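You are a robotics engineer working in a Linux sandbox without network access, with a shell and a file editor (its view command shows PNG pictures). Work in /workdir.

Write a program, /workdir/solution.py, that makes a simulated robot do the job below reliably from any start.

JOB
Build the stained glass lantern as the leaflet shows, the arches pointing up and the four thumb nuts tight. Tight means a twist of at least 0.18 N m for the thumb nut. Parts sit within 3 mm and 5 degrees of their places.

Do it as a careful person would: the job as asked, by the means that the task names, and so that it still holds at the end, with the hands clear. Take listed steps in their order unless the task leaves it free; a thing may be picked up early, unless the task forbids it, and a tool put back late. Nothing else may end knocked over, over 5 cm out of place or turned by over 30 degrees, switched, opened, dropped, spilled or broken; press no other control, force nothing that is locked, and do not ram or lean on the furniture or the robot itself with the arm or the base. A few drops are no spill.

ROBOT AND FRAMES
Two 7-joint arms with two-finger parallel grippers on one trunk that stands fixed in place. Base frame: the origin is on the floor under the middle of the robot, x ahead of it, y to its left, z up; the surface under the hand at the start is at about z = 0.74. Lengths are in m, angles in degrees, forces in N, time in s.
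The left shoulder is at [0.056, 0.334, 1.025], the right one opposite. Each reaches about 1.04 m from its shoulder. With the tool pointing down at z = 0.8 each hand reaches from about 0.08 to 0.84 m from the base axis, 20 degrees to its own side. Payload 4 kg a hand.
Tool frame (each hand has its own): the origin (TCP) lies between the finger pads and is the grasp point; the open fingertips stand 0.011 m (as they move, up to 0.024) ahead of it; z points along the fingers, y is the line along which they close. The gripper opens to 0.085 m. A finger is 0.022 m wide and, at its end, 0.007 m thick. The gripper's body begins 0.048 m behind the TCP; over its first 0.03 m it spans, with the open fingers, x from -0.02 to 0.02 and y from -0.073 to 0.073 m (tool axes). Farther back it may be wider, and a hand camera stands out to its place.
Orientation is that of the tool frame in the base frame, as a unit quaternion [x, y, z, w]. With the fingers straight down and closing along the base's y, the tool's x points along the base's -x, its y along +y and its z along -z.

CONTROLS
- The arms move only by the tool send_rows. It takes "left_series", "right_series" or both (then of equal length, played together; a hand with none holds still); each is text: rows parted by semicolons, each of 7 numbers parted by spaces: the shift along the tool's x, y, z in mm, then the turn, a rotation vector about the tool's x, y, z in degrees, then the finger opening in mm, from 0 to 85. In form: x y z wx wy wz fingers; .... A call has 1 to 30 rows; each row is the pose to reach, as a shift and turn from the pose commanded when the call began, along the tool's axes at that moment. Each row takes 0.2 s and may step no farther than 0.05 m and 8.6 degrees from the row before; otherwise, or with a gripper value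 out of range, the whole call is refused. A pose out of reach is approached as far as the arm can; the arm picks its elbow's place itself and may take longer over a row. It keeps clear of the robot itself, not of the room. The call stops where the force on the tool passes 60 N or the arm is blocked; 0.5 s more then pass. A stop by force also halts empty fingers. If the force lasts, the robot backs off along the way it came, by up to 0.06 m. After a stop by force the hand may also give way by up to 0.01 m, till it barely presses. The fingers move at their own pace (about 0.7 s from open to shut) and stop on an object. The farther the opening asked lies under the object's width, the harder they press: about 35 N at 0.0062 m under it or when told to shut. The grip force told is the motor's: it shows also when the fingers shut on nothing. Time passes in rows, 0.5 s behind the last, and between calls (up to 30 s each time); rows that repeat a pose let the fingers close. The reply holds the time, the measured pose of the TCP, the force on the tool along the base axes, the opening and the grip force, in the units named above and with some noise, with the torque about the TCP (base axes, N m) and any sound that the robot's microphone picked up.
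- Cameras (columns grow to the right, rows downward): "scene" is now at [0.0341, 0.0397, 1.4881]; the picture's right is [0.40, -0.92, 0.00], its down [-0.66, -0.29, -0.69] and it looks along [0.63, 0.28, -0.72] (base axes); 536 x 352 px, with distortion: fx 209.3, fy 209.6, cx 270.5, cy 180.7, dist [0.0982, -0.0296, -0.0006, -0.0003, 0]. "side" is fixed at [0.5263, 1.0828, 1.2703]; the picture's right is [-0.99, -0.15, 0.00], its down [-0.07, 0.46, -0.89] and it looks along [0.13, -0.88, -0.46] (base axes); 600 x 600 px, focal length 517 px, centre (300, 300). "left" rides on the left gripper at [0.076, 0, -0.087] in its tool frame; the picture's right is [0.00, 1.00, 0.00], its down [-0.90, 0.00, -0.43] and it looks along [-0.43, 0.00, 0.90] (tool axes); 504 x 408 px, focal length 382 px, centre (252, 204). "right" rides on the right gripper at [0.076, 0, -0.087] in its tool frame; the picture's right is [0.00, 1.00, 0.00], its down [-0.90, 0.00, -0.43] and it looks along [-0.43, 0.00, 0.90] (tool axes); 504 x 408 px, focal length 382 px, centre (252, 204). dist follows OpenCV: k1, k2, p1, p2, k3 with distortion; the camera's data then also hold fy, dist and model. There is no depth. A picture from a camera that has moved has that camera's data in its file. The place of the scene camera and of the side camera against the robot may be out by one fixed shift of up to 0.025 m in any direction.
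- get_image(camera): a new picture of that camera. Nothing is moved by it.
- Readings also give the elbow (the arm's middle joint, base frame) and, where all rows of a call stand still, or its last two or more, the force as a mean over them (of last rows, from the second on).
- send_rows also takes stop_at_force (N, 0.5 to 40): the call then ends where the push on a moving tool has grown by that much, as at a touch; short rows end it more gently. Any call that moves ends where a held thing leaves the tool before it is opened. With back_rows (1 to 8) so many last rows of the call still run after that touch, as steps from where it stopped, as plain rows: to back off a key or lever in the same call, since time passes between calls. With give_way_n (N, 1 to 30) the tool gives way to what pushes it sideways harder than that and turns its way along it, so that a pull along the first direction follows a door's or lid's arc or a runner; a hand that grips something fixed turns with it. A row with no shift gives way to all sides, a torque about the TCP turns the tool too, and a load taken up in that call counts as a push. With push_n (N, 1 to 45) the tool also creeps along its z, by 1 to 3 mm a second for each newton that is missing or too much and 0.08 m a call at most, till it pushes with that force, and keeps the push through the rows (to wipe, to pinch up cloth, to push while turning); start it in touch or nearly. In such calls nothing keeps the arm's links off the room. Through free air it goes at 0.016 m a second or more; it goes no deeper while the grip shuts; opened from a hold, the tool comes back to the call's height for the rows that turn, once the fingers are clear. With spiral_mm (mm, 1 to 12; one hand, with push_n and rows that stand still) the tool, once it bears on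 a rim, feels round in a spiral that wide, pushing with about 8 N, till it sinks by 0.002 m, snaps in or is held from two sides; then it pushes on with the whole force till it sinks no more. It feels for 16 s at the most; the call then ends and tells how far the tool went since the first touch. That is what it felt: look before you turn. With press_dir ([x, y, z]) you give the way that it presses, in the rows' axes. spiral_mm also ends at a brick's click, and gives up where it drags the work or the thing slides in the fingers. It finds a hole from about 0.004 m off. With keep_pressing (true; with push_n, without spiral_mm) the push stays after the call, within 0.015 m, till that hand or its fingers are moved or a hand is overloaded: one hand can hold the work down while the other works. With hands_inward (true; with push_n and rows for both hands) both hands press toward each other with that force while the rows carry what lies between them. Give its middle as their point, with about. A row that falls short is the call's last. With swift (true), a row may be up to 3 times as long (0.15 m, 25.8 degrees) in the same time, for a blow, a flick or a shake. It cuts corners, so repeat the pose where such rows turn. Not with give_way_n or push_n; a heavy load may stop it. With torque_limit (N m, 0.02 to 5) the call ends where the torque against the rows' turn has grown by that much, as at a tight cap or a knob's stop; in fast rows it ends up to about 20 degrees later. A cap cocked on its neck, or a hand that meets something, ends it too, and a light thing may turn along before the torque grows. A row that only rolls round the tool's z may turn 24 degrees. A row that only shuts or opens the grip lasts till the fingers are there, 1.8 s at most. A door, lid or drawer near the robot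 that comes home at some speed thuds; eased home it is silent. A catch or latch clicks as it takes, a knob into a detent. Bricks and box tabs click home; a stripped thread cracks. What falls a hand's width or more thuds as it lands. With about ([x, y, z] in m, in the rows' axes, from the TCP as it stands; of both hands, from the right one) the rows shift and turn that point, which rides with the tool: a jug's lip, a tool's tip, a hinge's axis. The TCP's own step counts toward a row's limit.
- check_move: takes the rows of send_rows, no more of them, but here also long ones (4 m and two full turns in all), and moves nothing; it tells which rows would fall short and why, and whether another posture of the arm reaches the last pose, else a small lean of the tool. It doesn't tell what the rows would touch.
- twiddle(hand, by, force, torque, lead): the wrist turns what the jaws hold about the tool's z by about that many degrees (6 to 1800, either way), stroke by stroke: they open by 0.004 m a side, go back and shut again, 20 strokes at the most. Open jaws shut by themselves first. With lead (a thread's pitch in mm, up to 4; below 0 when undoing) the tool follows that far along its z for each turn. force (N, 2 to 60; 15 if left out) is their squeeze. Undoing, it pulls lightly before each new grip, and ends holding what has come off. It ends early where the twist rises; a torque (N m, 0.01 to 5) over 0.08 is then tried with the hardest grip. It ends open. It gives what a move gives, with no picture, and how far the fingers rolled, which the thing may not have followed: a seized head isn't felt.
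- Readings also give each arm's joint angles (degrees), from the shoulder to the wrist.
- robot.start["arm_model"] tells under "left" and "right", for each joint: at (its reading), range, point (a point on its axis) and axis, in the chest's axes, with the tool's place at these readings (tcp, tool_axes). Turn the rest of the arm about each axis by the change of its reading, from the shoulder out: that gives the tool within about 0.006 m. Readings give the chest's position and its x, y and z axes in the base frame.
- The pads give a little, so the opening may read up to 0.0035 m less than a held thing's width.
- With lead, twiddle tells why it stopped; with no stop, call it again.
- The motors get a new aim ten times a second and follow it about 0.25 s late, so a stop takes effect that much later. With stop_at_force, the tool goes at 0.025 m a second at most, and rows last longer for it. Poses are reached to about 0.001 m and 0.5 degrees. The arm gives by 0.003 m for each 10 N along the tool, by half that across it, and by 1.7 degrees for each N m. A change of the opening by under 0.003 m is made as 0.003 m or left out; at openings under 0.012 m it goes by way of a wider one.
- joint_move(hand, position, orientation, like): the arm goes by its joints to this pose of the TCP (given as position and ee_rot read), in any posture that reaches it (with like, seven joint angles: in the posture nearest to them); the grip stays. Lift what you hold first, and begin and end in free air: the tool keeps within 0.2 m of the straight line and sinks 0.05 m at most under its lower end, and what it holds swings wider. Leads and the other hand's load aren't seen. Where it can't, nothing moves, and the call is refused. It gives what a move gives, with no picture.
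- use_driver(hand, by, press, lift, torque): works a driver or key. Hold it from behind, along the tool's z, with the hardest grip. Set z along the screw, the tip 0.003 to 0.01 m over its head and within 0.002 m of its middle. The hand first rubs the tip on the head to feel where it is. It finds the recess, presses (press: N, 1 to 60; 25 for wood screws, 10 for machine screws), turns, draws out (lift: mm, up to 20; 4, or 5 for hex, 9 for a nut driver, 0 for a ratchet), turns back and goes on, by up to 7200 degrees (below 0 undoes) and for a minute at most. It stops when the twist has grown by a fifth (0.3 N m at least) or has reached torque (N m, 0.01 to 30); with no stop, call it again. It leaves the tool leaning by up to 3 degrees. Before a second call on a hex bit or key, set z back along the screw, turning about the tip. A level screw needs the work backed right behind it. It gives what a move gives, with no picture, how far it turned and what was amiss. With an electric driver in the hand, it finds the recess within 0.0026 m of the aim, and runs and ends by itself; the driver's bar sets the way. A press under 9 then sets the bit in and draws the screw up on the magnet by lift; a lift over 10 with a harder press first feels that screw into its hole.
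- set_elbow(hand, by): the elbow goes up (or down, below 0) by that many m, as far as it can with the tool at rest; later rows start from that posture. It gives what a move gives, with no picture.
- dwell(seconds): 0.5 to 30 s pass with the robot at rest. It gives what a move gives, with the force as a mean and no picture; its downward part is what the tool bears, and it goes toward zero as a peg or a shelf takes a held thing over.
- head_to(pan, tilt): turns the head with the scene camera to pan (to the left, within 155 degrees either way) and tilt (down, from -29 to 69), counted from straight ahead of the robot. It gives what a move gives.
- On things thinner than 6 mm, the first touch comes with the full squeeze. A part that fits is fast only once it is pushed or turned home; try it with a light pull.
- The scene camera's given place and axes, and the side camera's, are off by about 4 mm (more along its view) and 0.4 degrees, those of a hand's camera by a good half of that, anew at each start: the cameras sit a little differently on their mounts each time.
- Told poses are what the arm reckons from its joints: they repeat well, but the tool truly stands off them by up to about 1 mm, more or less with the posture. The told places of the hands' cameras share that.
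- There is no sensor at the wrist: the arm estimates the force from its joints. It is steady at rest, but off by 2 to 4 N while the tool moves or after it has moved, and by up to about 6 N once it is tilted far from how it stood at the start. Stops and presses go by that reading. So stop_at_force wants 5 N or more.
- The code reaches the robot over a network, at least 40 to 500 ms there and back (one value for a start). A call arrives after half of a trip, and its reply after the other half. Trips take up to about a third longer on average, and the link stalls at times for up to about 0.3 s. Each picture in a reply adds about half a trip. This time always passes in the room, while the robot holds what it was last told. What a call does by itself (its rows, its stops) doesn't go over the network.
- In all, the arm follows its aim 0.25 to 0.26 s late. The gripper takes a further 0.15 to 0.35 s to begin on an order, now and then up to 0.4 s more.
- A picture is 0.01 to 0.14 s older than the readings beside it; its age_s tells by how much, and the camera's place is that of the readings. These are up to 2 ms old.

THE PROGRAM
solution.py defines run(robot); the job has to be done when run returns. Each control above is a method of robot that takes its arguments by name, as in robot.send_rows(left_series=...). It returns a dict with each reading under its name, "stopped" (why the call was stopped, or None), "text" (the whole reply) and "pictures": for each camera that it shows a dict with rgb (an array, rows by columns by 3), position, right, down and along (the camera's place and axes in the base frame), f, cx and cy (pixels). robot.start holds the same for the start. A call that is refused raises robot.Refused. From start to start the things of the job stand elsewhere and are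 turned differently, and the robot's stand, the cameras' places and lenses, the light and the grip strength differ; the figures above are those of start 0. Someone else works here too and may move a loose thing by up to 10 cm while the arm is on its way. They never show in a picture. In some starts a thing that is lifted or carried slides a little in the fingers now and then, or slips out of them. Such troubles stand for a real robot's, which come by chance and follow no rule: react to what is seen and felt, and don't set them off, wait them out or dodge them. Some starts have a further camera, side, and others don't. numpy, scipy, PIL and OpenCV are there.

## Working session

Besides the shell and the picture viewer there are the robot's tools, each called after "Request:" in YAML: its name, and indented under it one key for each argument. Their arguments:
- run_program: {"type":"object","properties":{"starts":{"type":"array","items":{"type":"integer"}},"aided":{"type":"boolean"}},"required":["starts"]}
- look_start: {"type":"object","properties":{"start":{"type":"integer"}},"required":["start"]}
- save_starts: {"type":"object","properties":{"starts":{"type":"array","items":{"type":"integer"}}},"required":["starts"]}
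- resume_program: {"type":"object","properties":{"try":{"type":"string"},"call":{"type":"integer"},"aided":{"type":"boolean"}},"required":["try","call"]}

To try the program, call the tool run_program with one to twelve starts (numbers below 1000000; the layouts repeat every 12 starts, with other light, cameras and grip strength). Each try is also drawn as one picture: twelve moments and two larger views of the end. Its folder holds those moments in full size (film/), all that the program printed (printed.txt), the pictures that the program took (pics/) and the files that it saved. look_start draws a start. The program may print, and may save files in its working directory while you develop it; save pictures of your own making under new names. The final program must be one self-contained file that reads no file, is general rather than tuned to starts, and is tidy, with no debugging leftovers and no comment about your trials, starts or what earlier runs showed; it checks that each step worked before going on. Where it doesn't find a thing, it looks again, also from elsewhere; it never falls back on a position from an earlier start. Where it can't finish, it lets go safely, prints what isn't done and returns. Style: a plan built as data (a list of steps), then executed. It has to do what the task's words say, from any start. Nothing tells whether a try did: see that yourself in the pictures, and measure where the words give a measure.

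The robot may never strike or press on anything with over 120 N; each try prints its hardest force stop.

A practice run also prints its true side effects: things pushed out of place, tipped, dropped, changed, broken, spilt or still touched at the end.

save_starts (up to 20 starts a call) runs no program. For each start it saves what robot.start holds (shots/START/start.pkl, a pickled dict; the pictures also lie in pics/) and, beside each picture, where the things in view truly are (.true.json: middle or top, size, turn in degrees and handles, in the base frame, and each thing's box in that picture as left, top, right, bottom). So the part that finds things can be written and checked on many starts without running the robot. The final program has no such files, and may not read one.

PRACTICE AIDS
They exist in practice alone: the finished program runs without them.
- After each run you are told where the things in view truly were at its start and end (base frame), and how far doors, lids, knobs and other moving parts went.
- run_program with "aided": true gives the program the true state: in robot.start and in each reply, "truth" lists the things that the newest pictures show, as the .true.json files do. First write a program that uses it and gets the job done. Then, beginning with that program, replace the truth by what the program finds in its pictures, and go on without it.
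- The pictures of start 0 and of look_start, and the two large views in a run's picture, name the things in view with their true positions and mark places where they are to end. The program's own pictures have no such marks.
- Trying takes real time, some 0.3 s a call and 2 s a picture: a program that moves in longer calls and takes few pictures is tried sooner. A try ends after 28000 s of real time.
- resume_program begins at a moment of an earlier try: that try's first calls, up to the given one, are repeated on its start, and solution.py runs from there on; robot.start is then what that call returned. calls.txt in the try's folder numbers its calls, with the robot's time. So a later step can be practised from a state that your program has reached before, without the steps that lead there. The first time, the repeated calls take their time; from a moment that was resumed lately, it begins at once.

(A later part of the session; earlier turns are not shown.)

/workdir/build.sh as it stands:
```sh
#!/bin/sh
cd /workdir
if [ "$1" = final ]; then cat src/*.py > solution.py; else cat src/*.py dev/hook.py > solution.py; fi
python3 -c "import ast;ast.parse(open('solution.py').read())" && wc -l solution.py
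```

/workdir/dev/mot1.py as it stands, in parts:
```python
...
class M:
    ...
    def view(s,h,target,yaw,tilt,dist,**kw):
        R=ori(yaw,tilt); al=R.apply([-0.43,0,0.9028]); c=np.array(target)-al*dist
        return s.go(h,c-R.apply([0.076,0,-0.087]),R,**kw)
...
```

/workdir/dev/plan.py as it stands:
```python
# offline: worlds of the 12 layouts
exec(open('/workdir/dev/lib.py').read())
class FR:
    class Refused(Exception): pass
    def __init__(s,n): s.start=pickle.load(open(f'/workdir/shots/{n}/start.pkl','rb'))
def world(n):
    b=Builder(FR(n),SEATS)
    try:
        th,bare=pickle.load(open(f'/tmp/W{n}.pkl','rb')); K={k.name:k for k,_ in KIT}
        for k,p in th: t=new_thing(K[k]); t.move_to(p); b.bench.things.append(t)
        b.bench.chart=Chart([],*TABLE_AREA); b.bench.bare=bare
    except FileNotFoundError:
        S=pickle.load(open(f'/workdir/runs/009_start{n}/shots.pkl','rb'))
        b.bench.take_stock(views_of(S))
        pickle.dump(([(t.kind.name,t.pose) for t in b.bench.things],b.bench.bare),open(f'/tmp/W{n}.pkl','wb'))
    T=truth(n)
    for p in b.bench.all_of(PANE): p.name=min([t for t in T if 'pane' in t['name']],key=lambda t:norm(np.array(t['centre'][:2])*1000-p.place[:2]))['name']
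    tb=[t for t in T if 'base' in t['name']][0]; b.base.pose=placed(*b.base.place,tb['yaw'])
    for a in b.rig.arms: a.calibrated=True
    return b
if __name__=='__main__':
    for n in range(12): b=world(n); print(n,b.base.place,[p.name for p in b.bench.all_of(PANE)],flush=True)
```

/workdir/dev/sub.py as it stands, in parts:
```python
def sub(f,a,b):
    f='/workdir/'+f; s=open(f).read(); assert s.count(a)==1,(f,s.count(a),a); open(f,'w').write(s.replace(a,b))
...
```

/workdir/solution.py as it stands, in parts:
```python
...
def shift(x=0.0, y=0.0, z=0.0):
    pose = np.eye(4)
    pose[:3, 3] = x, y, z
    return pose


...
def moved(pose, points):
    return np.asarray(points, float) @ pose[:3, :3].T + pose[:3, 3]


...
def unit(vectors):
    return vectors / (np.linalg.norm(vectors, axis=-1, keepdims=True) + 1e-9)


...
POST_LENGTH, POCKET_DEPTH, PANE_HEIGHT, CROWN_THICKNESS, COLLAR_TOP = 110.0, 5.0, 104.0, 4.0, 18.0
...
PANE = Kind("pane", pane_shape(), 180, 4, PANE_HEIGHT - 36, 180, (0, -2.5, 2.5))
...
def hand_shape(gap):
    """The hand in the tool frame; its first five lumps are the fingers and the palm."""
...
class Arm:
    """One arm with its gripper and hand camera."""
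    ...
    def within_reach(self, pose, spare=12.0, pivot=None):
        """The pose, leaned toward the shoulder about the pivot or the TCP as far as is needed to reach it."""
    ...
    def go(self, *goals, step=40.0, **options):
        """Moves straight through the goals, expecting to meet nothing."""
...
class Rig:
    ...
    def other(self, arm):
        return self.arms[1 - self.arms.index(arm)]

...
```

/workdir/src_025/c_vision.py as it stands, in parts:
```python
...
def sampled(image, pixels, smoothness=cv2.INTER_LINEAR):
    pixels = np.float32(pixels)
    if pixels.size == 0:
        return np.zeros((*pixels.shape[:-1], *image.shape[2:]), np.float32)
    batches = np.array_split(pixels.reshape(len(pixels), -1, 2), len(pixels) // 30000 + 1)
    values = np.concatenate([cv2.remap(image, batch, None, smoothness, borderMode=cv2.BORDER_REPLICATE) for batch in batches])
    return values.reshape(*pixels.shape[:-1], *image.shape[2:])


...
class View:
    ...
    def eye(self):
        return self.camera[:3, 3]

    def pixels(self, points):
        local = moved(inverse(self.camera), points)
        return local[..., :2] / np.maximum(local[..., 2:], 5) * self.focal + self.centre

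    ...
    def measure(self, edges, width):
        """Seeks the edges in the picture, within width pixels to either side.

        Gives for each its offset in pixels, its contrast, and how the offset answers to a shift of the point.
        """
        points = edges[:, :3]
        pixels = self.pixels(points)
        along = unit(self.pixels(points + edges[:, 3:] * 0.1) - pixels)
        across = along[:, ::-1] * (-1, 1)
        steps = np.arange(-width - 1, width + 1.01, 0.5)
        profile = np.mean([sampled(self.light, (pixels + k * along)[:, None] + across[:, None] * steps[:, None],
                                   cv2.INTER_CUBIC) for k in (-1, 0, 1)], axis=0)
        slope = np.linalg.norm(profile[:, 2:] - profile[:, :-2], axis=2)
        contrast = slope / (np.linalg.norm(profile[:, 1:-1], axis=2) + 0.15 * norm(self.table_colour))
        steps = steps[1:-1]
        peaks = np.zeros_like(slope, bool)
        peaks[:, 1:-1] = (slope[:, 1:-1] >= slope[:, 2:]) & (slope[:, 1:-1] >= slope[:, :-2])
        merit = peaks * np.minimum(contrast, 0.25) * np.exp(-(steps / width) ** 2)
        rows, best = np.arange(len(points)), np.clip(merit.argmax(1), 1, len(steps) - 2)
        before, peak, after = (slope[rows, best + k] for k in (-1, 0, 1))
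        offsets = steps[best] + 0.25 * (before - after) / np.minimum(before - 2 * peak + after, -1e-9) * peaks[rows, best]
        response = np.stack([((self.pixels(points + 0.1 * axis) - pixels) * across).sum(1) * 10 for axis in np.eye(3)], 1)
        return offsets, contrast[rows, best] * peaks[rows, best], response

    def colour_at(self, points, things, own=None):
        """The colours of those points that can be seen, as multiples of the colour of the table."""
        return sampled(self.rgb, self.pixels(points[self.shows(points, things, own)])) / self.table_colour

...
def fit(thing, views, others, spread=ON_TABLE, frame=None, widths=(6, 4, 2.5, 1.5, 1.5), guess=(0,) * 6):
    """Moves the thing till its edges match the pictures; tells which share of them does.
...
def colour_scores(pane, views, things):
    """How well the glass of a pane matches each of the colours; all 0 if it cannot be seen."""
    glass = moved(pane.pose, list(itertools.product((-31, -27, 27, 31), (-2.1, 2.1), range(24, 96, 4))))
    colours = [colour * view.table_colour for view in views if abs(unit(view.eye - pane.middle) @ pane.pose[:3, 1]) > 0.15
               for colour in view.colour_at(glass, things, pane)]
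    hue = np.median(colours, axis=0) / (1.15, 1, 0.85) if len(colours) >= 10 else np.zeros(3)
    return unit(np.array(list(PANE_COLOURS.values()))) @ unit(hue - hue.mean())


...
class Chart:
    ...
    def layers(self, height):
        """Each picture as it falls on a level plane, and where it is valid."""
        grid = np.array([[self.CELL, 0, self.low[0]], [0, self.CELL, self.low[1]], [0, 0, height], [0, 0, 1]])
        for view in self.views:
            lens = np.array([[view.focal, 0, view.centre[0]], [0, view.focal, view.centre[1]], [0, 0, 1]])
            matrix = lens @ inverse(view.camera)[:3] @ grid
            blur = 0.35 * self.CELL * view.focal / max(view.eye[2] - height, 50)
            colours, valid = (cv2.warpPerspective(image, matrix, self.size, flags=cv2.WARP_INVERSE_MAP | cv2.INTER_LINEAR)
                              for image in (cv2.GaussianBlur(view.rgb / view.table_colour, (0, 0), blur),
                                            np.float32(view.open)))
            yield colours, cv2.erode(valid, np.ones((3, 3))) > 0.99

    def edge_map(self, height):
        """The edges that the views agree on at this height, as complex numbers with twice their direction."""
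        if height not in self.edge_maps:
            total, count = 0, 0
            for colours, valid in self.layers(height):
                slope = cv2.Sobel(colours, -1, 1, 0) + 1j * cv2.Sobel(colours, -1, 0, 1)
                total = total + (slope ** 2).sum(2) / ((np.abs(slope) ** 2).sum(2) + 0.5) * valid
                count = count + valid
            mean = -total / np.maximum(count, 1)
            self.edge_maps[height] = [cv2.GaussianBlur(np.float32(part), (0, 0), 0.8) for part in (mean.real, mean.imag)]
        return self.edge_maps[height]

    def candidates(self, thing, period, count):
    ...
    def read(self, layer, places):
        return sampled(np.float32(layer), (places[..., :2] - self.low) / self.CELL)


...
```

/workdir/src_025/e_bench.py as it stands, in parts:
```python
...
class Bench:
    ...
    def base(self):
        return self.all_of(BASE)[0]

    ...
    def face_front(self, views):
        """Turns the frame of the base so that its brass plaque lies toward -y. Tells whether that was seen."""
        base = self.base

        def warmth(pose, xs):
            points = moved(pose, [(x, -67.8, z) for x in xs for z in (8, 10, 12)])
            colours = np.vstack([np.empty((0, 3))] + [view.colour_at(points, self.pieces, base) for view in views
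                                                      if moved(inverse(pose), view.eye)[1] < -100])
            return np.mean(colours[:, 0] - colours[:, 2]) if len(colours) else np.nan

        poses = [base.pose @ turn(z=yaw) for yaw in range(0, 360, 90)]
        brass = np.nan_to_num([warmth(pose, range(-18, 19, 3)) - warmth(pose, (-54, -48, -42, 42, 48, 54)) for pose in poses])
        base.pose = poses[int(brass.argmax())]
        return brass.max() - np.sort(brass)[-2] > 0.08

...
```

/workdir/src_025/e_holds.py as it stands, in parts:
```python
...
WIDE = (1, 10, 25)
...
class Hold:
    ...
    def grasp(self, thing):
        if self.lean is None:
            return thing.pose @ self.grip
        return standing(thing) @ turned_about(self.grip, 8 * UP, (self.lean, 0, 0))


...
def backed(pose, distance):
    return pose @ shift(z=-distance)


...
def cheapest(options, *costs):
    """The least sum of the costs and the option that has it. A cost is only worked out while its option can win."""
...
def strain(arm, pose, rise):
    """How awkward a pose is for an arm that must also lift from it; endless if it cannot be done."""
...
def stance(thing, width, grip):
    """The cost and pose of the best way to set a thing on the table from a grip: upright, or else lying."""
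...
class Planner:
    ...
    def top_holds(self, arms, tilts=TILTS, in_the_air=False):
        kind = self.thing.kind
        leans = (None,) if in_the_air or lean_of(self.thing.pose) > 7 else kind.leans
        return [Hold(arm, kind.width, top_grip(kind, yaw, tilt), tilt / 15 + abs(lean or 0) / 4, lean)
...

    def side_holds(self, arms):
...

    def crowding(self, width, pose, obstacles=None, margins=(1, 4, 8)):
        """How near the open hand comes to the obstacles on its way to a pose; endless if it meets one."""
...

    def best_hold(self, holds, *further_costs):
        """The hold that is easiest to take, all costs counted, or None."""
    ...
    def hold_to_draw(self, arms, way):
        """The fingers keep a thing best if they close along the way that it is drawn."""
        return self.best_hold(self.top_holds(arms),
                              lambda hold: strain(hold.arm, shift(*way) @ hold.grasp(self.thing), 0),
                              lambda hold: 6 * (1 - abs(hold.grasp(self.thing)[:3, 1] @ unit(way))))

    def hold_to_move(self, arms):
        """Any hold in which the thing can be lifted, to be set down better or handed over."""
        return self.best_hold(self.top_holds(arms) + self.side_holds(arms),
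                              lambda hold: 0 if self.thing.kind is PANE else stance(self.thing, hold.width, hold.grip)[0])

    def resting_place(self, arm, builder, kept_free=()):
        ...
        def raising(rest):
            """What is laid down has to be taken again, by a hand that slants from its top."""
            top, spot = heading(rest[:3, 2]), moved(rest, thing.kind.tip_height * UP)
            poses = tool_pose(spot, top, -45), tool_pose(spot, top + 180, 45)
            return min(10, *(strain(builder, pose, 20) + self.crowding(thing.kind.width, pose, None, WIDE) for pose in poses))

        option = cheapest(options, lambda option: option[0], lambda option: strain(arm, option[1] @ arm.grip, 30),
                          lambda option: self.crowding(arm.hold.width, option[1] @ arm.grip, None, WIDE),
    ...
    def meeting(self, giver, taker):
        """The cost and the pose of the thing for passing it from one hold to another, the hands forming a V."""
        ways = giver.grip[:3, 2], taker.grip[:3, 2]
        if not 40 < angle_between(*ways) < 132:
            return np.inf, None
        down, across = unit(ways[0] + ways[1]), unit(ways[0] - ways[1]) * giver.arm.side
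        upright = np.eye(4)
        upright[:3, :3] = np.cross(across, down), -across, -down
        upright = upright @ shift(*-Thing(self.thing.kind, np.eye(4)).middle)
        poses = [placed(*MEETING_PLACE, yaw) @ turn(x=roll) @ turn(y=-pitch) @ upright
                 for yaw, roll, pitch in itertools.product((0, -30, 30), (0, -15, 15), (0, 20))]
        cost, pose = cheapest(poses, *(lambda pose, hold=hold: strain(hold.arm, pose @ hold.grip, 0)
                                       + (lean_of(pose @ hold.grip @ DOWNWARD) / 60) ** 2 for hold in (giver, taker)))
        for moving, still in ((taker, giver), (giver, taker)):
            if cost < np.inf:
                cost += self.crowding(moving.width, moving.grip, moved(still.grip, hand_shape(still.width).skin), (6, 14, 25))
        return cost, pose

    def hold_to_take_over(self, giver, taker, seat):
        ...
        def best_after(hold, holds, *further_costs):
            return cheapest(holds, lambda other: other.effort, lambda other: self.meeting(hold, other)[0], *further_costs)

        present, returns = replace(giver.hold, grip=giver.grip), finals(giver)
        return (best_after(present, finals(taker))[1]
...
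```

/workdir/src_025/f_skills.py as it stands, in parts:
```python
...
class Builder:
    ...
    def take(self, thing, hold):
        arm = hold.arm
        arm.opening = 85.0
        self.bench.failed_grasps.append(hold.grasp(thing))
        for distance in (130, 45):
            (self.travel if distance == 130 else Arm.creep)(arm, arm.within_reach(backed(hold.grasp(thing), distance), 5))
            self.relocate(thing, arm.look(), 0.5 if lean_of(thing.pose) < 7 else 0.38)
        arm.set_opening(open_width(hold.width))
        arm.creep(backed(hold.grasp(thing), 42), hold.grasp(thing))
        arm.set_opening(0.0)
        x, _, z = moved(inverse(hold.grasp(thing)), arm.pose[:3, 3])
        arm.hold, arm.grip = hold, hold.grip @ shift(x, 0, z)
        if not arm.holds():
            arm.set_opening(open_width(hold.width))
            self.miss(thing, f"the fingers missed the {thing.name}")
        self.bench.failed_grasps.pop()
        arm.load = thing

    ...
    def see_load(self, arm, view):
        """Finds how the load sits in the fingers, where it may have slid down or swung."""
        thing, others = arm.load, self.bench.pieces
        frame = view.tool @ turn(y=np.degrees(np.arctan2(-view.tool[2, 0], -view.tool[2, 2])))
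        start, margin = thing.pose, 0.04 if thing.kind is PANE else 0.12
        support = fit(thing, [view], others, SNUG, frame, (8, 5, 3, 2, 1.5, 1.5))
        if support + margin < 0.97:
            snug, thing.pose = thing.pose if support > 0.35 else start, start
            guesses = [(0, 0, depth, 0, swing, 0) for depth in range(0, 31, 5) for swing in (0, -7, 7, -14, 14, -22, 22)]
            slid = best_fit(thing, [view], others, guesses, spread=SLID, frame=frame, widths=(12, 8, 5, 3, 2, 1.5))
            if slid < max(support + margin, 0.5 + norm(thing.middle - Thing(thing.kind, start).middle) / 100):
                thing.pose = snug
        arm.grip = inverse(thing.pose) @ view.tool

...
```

```bash
cd /workdir && cat -n src/f_skills.py | sed -n 261,500p
```

```text
   261	                break
   262	        arm.creep(shift(z=20) @ rest @ arm.grip)
   263	        arm.lower(22, step=1.5)
   264	        thing.move_to(rest)
   265	        self.let_go(arm)
   266	        if lean_of(rest) > 1:
   267	            self.lost.append(thing)
   268	        if lean_of(rest) > 60:
   269	            self.bench.failed_grasps.append(rest @ arm.grip)
   270	
   271	    def hand_over(self, giver, seat):
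   272	        """The other hand takes the load over, in a better hold."""
   273	        thing, planner = giver.load, Planner(self.bench, giver.load)
   274	        hold = planner.hold_to_take_over(giver, self.rig.other(giver), seat)
   275	        if not hold:
   276	            raise DeadEnd(f"the other hand cannot take the {thing.name} over")
   277	        self.travel(giver, planner.meeting(replace(giver.hold, grip=giver.grip), hold)[1] @ giver.grip)
   278	        self.see_load(giver, giver.look())
   279	        if planner.meeting(replace(giver.hold, grip=giver.grip), hold)[0] == np.inf:
   280	            return
   281	        self.bench.things.append(Thing(Kind("hand", hand_shape(giver.gap), 360), giver.pose))
   282	        try:
   283	            self.take(thing, hold)
   284	        except Trouble:
   285	            hold.arm.aim = hold.arm.pose
   286	            self.withdraw(hold.arm)
   287	            raise
   288	        finally:
   289	            self.bench.things.pop()
   290	        self.let_go(giver)
   291	
   292	    def draw(self, handle, way):
   293	        """Grips the handle and draws it over the table, with whatever it stands in."""
   294	        carrier = self.bench.carrier(handle)
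   295	        hold = Planner(self.bench, handle).hold_to_draw(self.rig.arms, way)
   296	        if not hold:
   297	            raise DeadEnd(f"the {carrier.name} is out of reach")
   298	        arm = hold.arm
   299	        self.take(handle, hold)
   300	        self.lost.append(carrier)
   301	        try:
   302	            arm.go(shift(*way) @ arm.aim, step=4.0, stop_at_force=35)
   303	        finally:
   304	            carrier.move_to(shift(*(arm.pose @ inverse(arm.grip))[:2, 3] - handle.place[:2]) @ carrier.pose)
   305	            self.let_go(arm)
   306	        self.find_lost()
   307	
   308	    # ------------------------------------------------------------ mounting
   309	
   310	    def pick_for(self, seat):
   311	        """Lifts a part for the seat, if possible in a hold that will do for mounting it. A fallen part comes first."""
   312	        spare = [piece for piece in self.bench.pieces if piece.name == seat.part and piece not in self.base.riders]
   313	        arm = self.nearest_arm(self.base.place)
   314	        spare.sort(key=lambda piece: (lean_of(piece.pose) < 7, arm.distance(piece.place)))
   315	        for thing in spare:
   316	            planner = Planner(self.bench, thing)
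   317	            hold = planner.hold_to_mount(self.rig.arms, seat)
   318	            if hold:
   319	                if not hold.arm.calibrated:
   320	                    self.study_base(hold.arm)
   321	                if thing.kind is CROWN:
   322	                    self.sight_rods(hold.arm, shift(z=seat.drop + 22) @ seat.pose @ hold.spin @ hold.grip)
   323	                self.lift(thing, hold)
   324	                return
   325	            if lean_of(thing.pose) > 7 and planner.hold_to_move(self.rig.arms):
   326	                self.pick_up(thing)
   327	                return
   328	        thing = spare[0]
   329	        arm, rack = self.nearest_arm(thing.place), self.bench.carrier(thing)
   330	        if rack.kind is RACK and arm.distance(thing.place) > PANE_REACH - 10:
   331	            length = np.clip(arm.distance(thing.place) - PANE_REACH, 10, 45)
   332	            self.draw(min(rack.riders, key=lambda pane: arm.distance(pane.place)),
   333	                      turn(z=arm.bearing(thing.place))[:3, 0] * -length)
   334	        else:
   335	            self.pick_up(thing)
   336	
   337	    def fetch(self, seat):
   338	        """Gets a part for the seat into a hold that will do for mounting it. Tells which arm has it."""
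   339	        for _ in range(10):
   340	            arm = self.loaded_arm
   341	            if not arm:
   342	                self.pick_for(seat)
   343	            elif arm.hold.spin is not None:
   344	                return arm
   345	            elif arm.load.kind is PANE:
   346	                self.hand_over(arm, seat)
   347	            else:
   348	                self.set_down(arm)
   349	                self.find_lost()
   350	        raise DeadEnd(f"no arm can bring the {seat.part} to its place")
   351	
   352	    def sight_rods(self, arm, tool):
   353	        """The crown plate will hide the base, so the empty hand measures it first from the same place."""
   354	        self.travel(arm, arm.within_reach(self.base.pose @ tool, 5))
   355	        view = arm.look()
   356	        self.relocate(self.base, view)
   357	        self.see_base(view)
   358	
   359	    def see_base(self, view):
   360	        self.base.move_to(standing(self.base, TABLE))
   361	        fit(self.base, [view], self.bench.pieces, (2, 2, 0.7, 0, 0, 1), widths=(6, 3, 2, 1.5))
   362	
   363	    def entry(self, view, kind, pose, height):
   364	        """Where a part must be at this height above its seat; a pane goes by the grooves, for the posts have play."""
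   365	        goal = self.base.pose @ shift(z=height) @ pose
   366	        if kind is not PANE:
   367	            return goal
   368	        grooves = []
   369	        for side in (-1, 1):
   370	            groove = moved(self.base.pose @ pose, (40 * side, 0, POST_TOP - PLATE_TOP))
   371	            post = min(self.bench.all_of(POST), key=lambda post: norm(moved(post.pose, POST_LENGTH * UP) - groove))
   372	            upright = self.base.pose @ placed(*moved(pose, (ROD_SPACING * side, 0, -POCKET_DEPTH)))
   373	            post.move_to(upright)
   374	            fit(post, [view], self.bench.pieces, (0.5, 0.5, 0.5, 0.1, 0.1, 3), upright @ shift(z=POST_LENGTH), (4, 3, 2, 1.5))
   375	            grooves.append(moved(post.pose @ inverse(upright), groove))
   376	        return placed(*np.mean(grooves, axis=0)[:2], goal[2, 3], heading(grooves[1] - grooves[0]))
   377	
   378	    def align(self, arm, pose, height):
   379	        """Brings the load above its seat, till a picture shows the seat where it should be."""
   380	        arm.creep(self.base.pose @ shift(z=height + 6) @ pose @ arm.grip)
   381	        for attempt in range(6):
   382	            view = arm.look()
   383	            if arm.load.kind is not CROWN:
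   384	                self.see_base(view)
   385	            goal = self.entry(view, arm.load.kind, pose, height)
   386	            error = inverse(arm.load.pose) @ goal
   387	            square = norm(turn_of(error)[:2]) < 0.6 and abs(turn_of(error)[2]) < 0.4
   388	            if square and norm(error[:2, 3]) < 0.3 + 0.08 * attempt and abs(error[2, 3]) < 1.2:
   389	                return
   390	            correction = shift(*goal[:3, 3] - arm.load.place) if square else goal @ inverse(arm.load.pose)
   391	            arm.go(shift(z=5) @ correction @ arm.aim, correction @ arm.aim, step=6.0, free=False)
   392	
   393	    def check_hold(self, arm, seat, view):
   394	        """A part that has slid too far in the fingers has to be taken anew."""
   395	        self.see_load(arm, view)
   396	        thing, slide = arm.load, arm.hold.grip @ inverse(arm.grip)
   397	        tool = self.base.pose @ seat.pose @ arm.hold.spin @ arm.grip
   398	        if (arm.spare_reach(shift(z=seat.drop + 3) @ tool) < 2 or arm.bend(tool) > 115
   399	                or Hand(arm.gap).meets(tool, self.bench.obstacles(thing), -1)
   400	                or thing.kind is NUT and not alike(NUT, slide, np.eye(4), 5, 3)):
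   401	            arm.hold.spin = None
   402	            raise Trouble(f"the {thing.name} has slid too far in the fingers")
   403	
   404	    def insert(self, arm, seat):
   405	        kind, pose, drop = arm.load.kind, seat.pose @ arm.hold.spin, seat.drop
   406	        above = max(drop + 22, ROD_TOP + 15 - pose[2, 3])
   407	        beside = shift(*pose[:2, 3] * (1.3 if kind in (POST, PANE) else 0), above) @ pose
   408	        self.travel(arm, arm.within_reach(self.base.pose @ beside @ arm.grip, 5))
   409	        view = arm.look()
   410	        self.check_hold(arm, seat, view)
   411	        if kind is not CROWN:
   412	            self.relocate(self.base, view, 0.3)
   413	        arm.go(*[arm.within_reach(self.base.pose @ way @ arm.grip, 5) for way in (beside, shift(z=above) @ pose)], step=20.0)
   414	        self.align(arm, pose, drop + 3)
   415	        self.sink(arm, (inverse(self.base.pose @ pose) @ arm.load.pose)[2, 3], drop)
   416	
   417	    @staticmethod
   418	    def sink(arm, height, drop):
   419	        """Lowers the load by its height above the seat; while it lands on the rim of its guides, it tries aside."""
   420	        start, rim = arm.aim, drop + 1.5
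   421	        left = height - arm.lower(min(height + 1, 17))
   422	        if arm.load.kind is not NUT:
   423	            rim = drop - min(0.4 * drop, 9)
   424	            for aside in PROBES:
   425	                if left > rim:
   426	                    arm.go(shift(*turn(z=heading(start[:3, 0]))[:2, :2] @ aside) @ start, free=False)
   427	                    left = height - arm.lower(min(height + 1, 17))
   428	            for force in (12, 18, 24):
   429	                if 1 < left < rim:
   430	                    left -= arm.lower(left + 1, step=4.0, force=force)
   431	        if left > min(rim, 12):
   432	            arm.go(start, step=8.0)
   433	            raise Trouble(f"the {arm.load.name} does not go in")
   434	
   435	    def screw_on(self, arm, nut):
   436	        """Turns a nut down stroke by stroke, till it has stopped three strokes running at their start.
   437	
   438	        Weak fingers may slip on a tight nut, so less twist is asked for once the whole thread has surely been turned.
   439	        """
   440	        axis = np.append(moved(arm.aim, 15 * UP)[:2], (nut.pose @ top_grip(NUT, 0, 0))[2, 3] + 1)
   441	        turned, stopped, resisted = 0.0, False, 0
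   442	        for _ in range(40):
   443	            roll, overdue = arm.joint_roll, turned > THREAD_TURN + 500
   444	            stopped = arm.stroke(axis, 3.0 if stopped or overdue else 8.4, TIGHT_TORQUE if overdue else SURE_TORQUE)
   445	            turned += roll - arm.joint_roll
   446	            resisted = resisted + 1 if stopped and (overdue or roll - arm.joint_roll < 30) else 0
   447	            if resisted == 3:
   448	                self.tightened.append(nut)
   449	                return
   450	            arm.roll_back(axis)
   451	        raise Trouble("a thumb nut does not get tight")
   452	
   453	    def inspect(self, arm, thing, pose):
   454	        """Checks in a picture that the part sits in its seat, below which it cannot have sunk."""
   455	        view = arm.look()
   456	        self.see_base(view)
   457	        support = fit(thing, [view], self.bench.pieces, (0.8, 0.8, 3, 1, 1, 2), widths=(5, 3, 2, 1.5))
   458	        goal = self.base.pose @ pose
   459	        seen = shift(z=np.clip(goal[2, 3] - thing.place[2], 0, 4)) @ thing.pose
   460	        if support < (0.65 if thing.kind is PANE else 0.5) or not alike(thing.kind, seen, goal, 2.3, 3):
   461	            self.miss(thing, f"the {thing.name} is not seen in its seat")
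   462	        thing.move_to(goal)
   463	
   464	    def mount(self, seat):
   465	        """Puts a part into its seat, unless one has found its way there; a nut is then made tight."""
   466	        goal = self.base.pose @ seat.pose
   467	        thing = next((rider for rider in self.base.riders
   468	                      if rider.name == seat.part and norm(rider.place - goal[:3, 3]) < 10), None)
   469	        if not thing:
   470	            arm = self.fetch(seat)
   471	            thing = arm.load
   472	            self.insert(arm, seat)
   473	        elif thing.kind is NUT and not (thing in self.tightened and alike(NUT, thing.pose, goal, 2.5, 3)):
   474	            planner = Planner(self.bench, thing)
   475	            hold = planner.best_hold(planner.top_holds(self.rig.arms, (0,)))
   476	            if not hold:
   477	                raise DeadEnd("no hand can get at a loose thumb nut")
   478	            self.take(thing, hold)
   479	            arm = hold.arm
   480	        else:
   481	            return
   482	        self.bench.put(thing, self.base)
   483	        thing.move_to(self.base.pose @ seat.pose)
   484	        try:
   485	            if thing.kind is NUT:
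   486	                self.screw_on(arm, thing)
   487	        finally:
   488	            self.let_go(arm)
   489	        self.inspect(arm, thing, seat.pose)
   490	
   491	    def finish(self):
   492	        """Sets down what a hand may still hold, and takes the hands away."""
   493	        self.free_hands()
   494	        if self.loaded_arm:
   495	            self.set_down(self.loaded_arm)
   496	        for arm in self.rig.arms:
   497	            self.park(arm)
```

```bash
cd /workdir && cat dev/sub.py && python3 - <<'EOF'
exec(open('/workdir/dev/sub.py').read())
sub('src/c_vision.py','''    values = np.concatenate([cv2.remap(image, batch, None, smoothness, borderMode=cv2.BORDER_REPLICATE) for batch in batches])
''','''    values = np.concatenate([cv2.remap(image, batch, None, smoothness, borderMode=cv2.BORDER_REPLICATE)
                             for batch in batches])
''')
sub('src/c_vision.py','''        offsets = steps[best] + 0.25 * (before - after) / np.minimum(before - 2 * peak + after, -1e-9) * peaks[rows, best]
        response = np.stack([((self.pixels(points + 0.1 * axis) - pixels) * across).sum(1) * 10 for axis in np.eye(3)], 1)
''','''        offsets = (steps[best]
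                   + 0.25 * (before - after) / np.minimum(before - 2 * peak + after, -1e-9) * peaks[rows, best])
        response = np.stack([((self.pixels(points + 0.1 * axis) - pixels) * across).sum(1) * 10
                             for axis in np.eye(3)], 1)
''')
sub('src/c_vision.py','''    colours = [colour * view.table_colour for view in views if abs(unit(view.eye - pane.middle) @ pane.pose[:3, 1]) > 0.15
               for colour in view.colour_at(glass, things, pane)]
''','''    colours = [colour * view.table_colour for view in views
               if abs(unit(view.eye - pane.middle) @ pane.pose[:3, 1]) > 0.15
               for colour in view.colour_at(glass, things, pane)]
''')
sub('src/c_vision.py','''            colours, valid = (cv2.warpPerspective(image, matrix, self.size, flags=cv2.WARP_INVERSE_MAP | cv2.INTER_LINEAR)
''','''            colours, valid = (cv2.warpPerspective(image, matrix, self.size,
                                                  flags=cv2.WARP_INVERSE_MAP | cv2.INTER_LINEAR)
''')
sub('src/c_vision.py','''            self.edge_maps[height] = [cv2.GaussianBlur(np.float32(part), (0, 0), 0.8) for part in (mean.real, mean.imag)]
''','''            self.edge_maps[height] = [cv2.GaussianBlur(np.float32(part), (0, 0), 0.8)
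                                      for part in (mean.real, mean.imag)]
''')
sub('src/e_bench.py','''        brass = np.nan_to_num([warmth(pose, range(-18, 19, 3)) - warmth(pose, (-54, -48, -42, 42, 48, 54)) for pose in poses])
''','''        brass = np.nan_to_num([warmth(pose, range(-18, 19, 3)) - warmth(pose, (-54, -48, -42, 42, 48, 54))
                               for pose in poses])
''')
sub('src/e_holds.py','''        return self.best_hold(self.top_holds(arms) + self.side_holds(arms),
                              lambda hold: 0 if self.thing.kind is PANE else stance(self.thing, hold.width, hold.grip)[0])
''','''        return self.best_hold(
            self.top_holds(arms) + self.side_holds(arms),
            lambda hold: 0 if self.thing.kind is PANE else stance(self.thing, hold.width, hold.grip)[0])
''')
sub('src/e_holds.py','''            return min(10, *(strain(builder, pose, 20) + self.crowding(thing.kind.width, pose, None, WIDE) for pose in poses))
''','''            return min(10, *(strain(builder, pose, 20) + self.crowding(thing.kind.width, pose, None, WIDE)
                             for pose in poses))
''')
sub('src/e_holds.py','''                cost += self.crowding(moving.width, moving.grip, moved(still.grip, hand_shape(still.width).skin), (6, 14, 25))
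''','''                cost += self.crowding(moving.width, moving.grip, moved(still.grip, hand_shape(still.width).skin),
                                      (6, 14, 25))
''')
sub('src/e_holds.py','''            return cheapest(holds, lambda other: other.effort, lambda other: self.meeting(hold, other)[0], *further_costs)
''','''            return cheapest(holds, lambda other: other.effort, lambda other: self.meeting(hold, other)[0],
                            *further_costs)
''')
sub('src/f_skills.py','''        for distance in (130, 45):
            (self.travel if distance == 130 else Arm.creep)(arm, arm.within_reach(backed(hold.grasp(thing), distance), 5))
''','''        for approach, distance in ((self.travel, 130), (Arm.creep, 45)):
            approach(arm, arm.within_reach(backed(hold.grasp(thing), distance), 5))
''')
sub('src/f_skills.py','''            guesses = [(0, 0, depth, 0, swing, 0) for depth in range(0, 31, 5) for swing in (0, -7, 7, -14, 14, -22, 22)]
''','''            guesses = [(0, 0, depth, 0, swing, 0)
                       for depth in range(0, 31, 5) for swing in (0, -7, 7, -14, 14, -22, 22)]
''')
sub('src/f_skills.py','''            fit(post, [view], self.bench.pieces, (0.5, 0.5, 0.5, 0.1, 0.1, 3), upright @ shift(z=POST_LENGTH), (4, 3, 2, 1.5))
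''','''            fit(post, [view], self.bench.pieces, (0.5, 0.5, 0.5, 0.1, 0.1, 3), upright @ shift(z=POST_LENGTH),
                (4, 3, 2, 1.5))
''')
sub('src/f_skills.py','''        arm.go(*[arm.within_reach(self.base.pose @ way @ arm.grip, 5) for way in (beside, shift(z=above) @ pose)], step=20.0)
''','''        arm.go(*[arm.within_reach(self.base.pose @ way @ arm.grip, 5) for way in (beside, shift(z=above) @ pose)],
               step=20.0)
''')
EOF
awk 'length>120{print FILENAME": "FNR": "length}' src/*.py
./build.sh final
cat src_025/*.py > /tmp/old.py
python3 - <<'EOF'
import ast,difflib
a=ast.unparse(ast.parse(open('/tmp/old.py').read())).splitlines()
b=ast.unparse(ast.parse(open('/workdir/solution.py').read())).splitlines()
print("\n".join(difflib.unified_diff(a,b,lineterm='',n=0)))
EOF
grep -n "open(\|pickle\|truth\|import " solution.py
```

```text
def sub(f,a,b):
    f='/workdir/'+f; s=open(f).read(); assert s.count(a)==1,(f,s.count(a),a); open(f,'w').write(s.replace(a,b))
def between(f,a,b,new):
    f='/workdir/'+f; s=open(f).read(); i=s.index(a); j=s.index(b,i) if b else len(s); open(f,'w').write(s[:i]+new+s[j:])
1993 solution.py
--- 
+++ 
@@ -1431,2 +1431,2 @@
-        for distance in (130, 45):
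-            (self.travel if distance == 130 else Arm.creep)(arm, arm.within_reach(backed(hold.grasp(thing), distance), 5))
+        for approach, distance in ((self.travel, 130), (Arm.creep, 45)):
+            approach(arm, arm.within_reach(backed(hold.grasp(thing), distance), 5))
7:import heapq
8:import itertools
9:from dataclasses import dataclass, field, replace
10:from functools import cached_property, lru_cache
12:import cv2
13:import numpy as np
14:from scipy.optimize import linear_sum_assignment
15:from scipy.spatial import ConvexHull, cKDTree
16:from scipy.spatial.transform import Rotation
```

```bash
cd /workdir && cat dev/mock.py | head -40; ls runs | tail -5; df -h . | tail -1
```

```text
# offline: whole control flow on a kinematic stand-in (no vision)
exec(open('/workdir/dev/plan.py').read().split("if __name__")[0])
class Mock(FR):
    def __init__(s,n):
        FR.__init__(s,n); s.r=dict(s.start); s.P={}; s.t=0; s.calls=0; s.minz=1e9; s.hook=None
        for h in('left','right'):
            s.P[h]=shift(*np.array(s.r[h+'_position'])*1000); s.P[h][:3,:3]=Rotation.from_quat(s.r[h+'_ee_rot']).as_matrix()
        s.roll={h:None for h in s.P}
    def reply(s,stopped=None):
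        for h,P in s.P.items(): s.r[h+'_position']=P[:3,3]/1000; s.r[h+'_ee_rot']=Rotation.from_matrix(P[:3,:3]).as_quat()
        for a in s.b.rig.arms: s.r[a.name+'_joint angles']=[0]*5+[a.bend(s.P[a.name]),-a.roll_sign*a.roll(s.P[a.name])]
        s.r['stopped']=stopped; s.r['time']=s.t; s.calls+=1; return dict(s.r)
    def send_rows(s,stop_at_force=None,torque_limit=None,**k):
        dur=0
        if torque_limit:
            s.strokes=getattr(s,'strokes',0)+1
            if s.strokes%14 in(12,13,0): s.r[[x for x in k][0][:-7]+'_finger_gap']=s.width/1000; return s.reply('torque')
        for a in s.b.rig.arms:
            h=a.name
            if h+'_series' not in k: continue
            rows=np.array([[float(x) for x in r.split()] for r in k[h+'_series'].split(';')]); assert len(rows)<=30
            last=np.eye(4); d=0
            for r in rows:
                T=shift(*r[:3])@turn(*r[3:6]); st=norm(T[:3,3]-last[:3,3])
                tv=turn_of(inverse(last)@T); assert st<=50 and (norm(tv)<=8.6 or norm(tv)<=24 and st<.01 and norm(tv[:2])<.01),('step',st,turn_of(inverse(last)@T)); last=T
                d+=max(.2,st/25 if stop_at_force else 0)
                if a.spare_reach(s.P[h]@T)<0: print('   OUT OF REACH',h,(s.P[h]@T)[:3,3])
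            s.P[h]=s.P[h]@last; dur=max(dur,d)
            s.r[h+'_finger_gap']=(rows[-1,6] if rows[-1,6]>0 else s.width)/1000
        s.t+=dur+.8
        return s.reply(s.hook and s.hook(s))
    def joint_move(s,hand,position,orientation,like):
        print('[unwind]',end=' '); s.P[hand]=shift(*np.array(position)*1000); s.P[hand][:3,:3]=Rotation.from_quat(orientation).as_matrix(); s.t+=11; return s.reply()
    def get_image(s,camera):
        a=[a for a in s.b.rig.arms if a.name==camera][0]; C=shift(*a.offset)@s.P[camera]@a.mount; s.t+=.4
        return {'pictures':{camera:dict(rgb=np.full((408,504,3),128,np.uint8),position=C[:3,3]/1000,right=C[:3,0],down=C[:3,1],along=C[:3,2],f=382,cx=252,cy=204)}}
def fit(*a,**k): return 1.0
def calibrate(arm,*a): arm.calibrated=True
Bench.face_front=Bench.name_panes=Bench.seek=Bench.tell_top_from_bottom=lambda *a:True
Bench.search=lambda s,t,v:(settle(t),True)[1]
025_start115
025_start116
025_start117
025_start118
025_start119
/dev/vda        252G  4.2G   77G   6% /
```

```bash
cd /workdir && cp -r src src_026 && OMP_NUM_THREADS=1 timeout 400 python3 dev/mock.py 3 2>&1 | tail -8; ./build.sh final; tail -12 solution.py; md5sum solution.py
```

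```text
3 candle:r40 [set_down] candle:l0 post:l0 post:l0 post:l0 post:l0 green :l0 yellow:l0 red pa:l0 blue p:l0 crown :l0 thumb :l20 [set_down] thumb :l0 thumb :r0 thumb :r0 thumb :r0 [set_down] thumb :l0 roof:l20 | undone 0 t 1219 calls 390 cpu 6
1993 solution.py
        except Exception as trouble:
            print(f"Trying to {step.text}: {trouble}.")
            if isinstance(trouble, DeadEnd):
                break
    return False


def run(robot):
    builder = Builder(robot, SEATS)
    undone = list(itertools.dropwhile(lambda step: attempt(builder, step), PLAN))
    attempt(builder, Step("take the hands away", Builder.finish))
    print("Not done: " + "; ".join(step.text for step in undone) + "." if undone else "The lantern is built.")
3239f17ab04ebb11f5504b6f4a6f1236  solution.py
```

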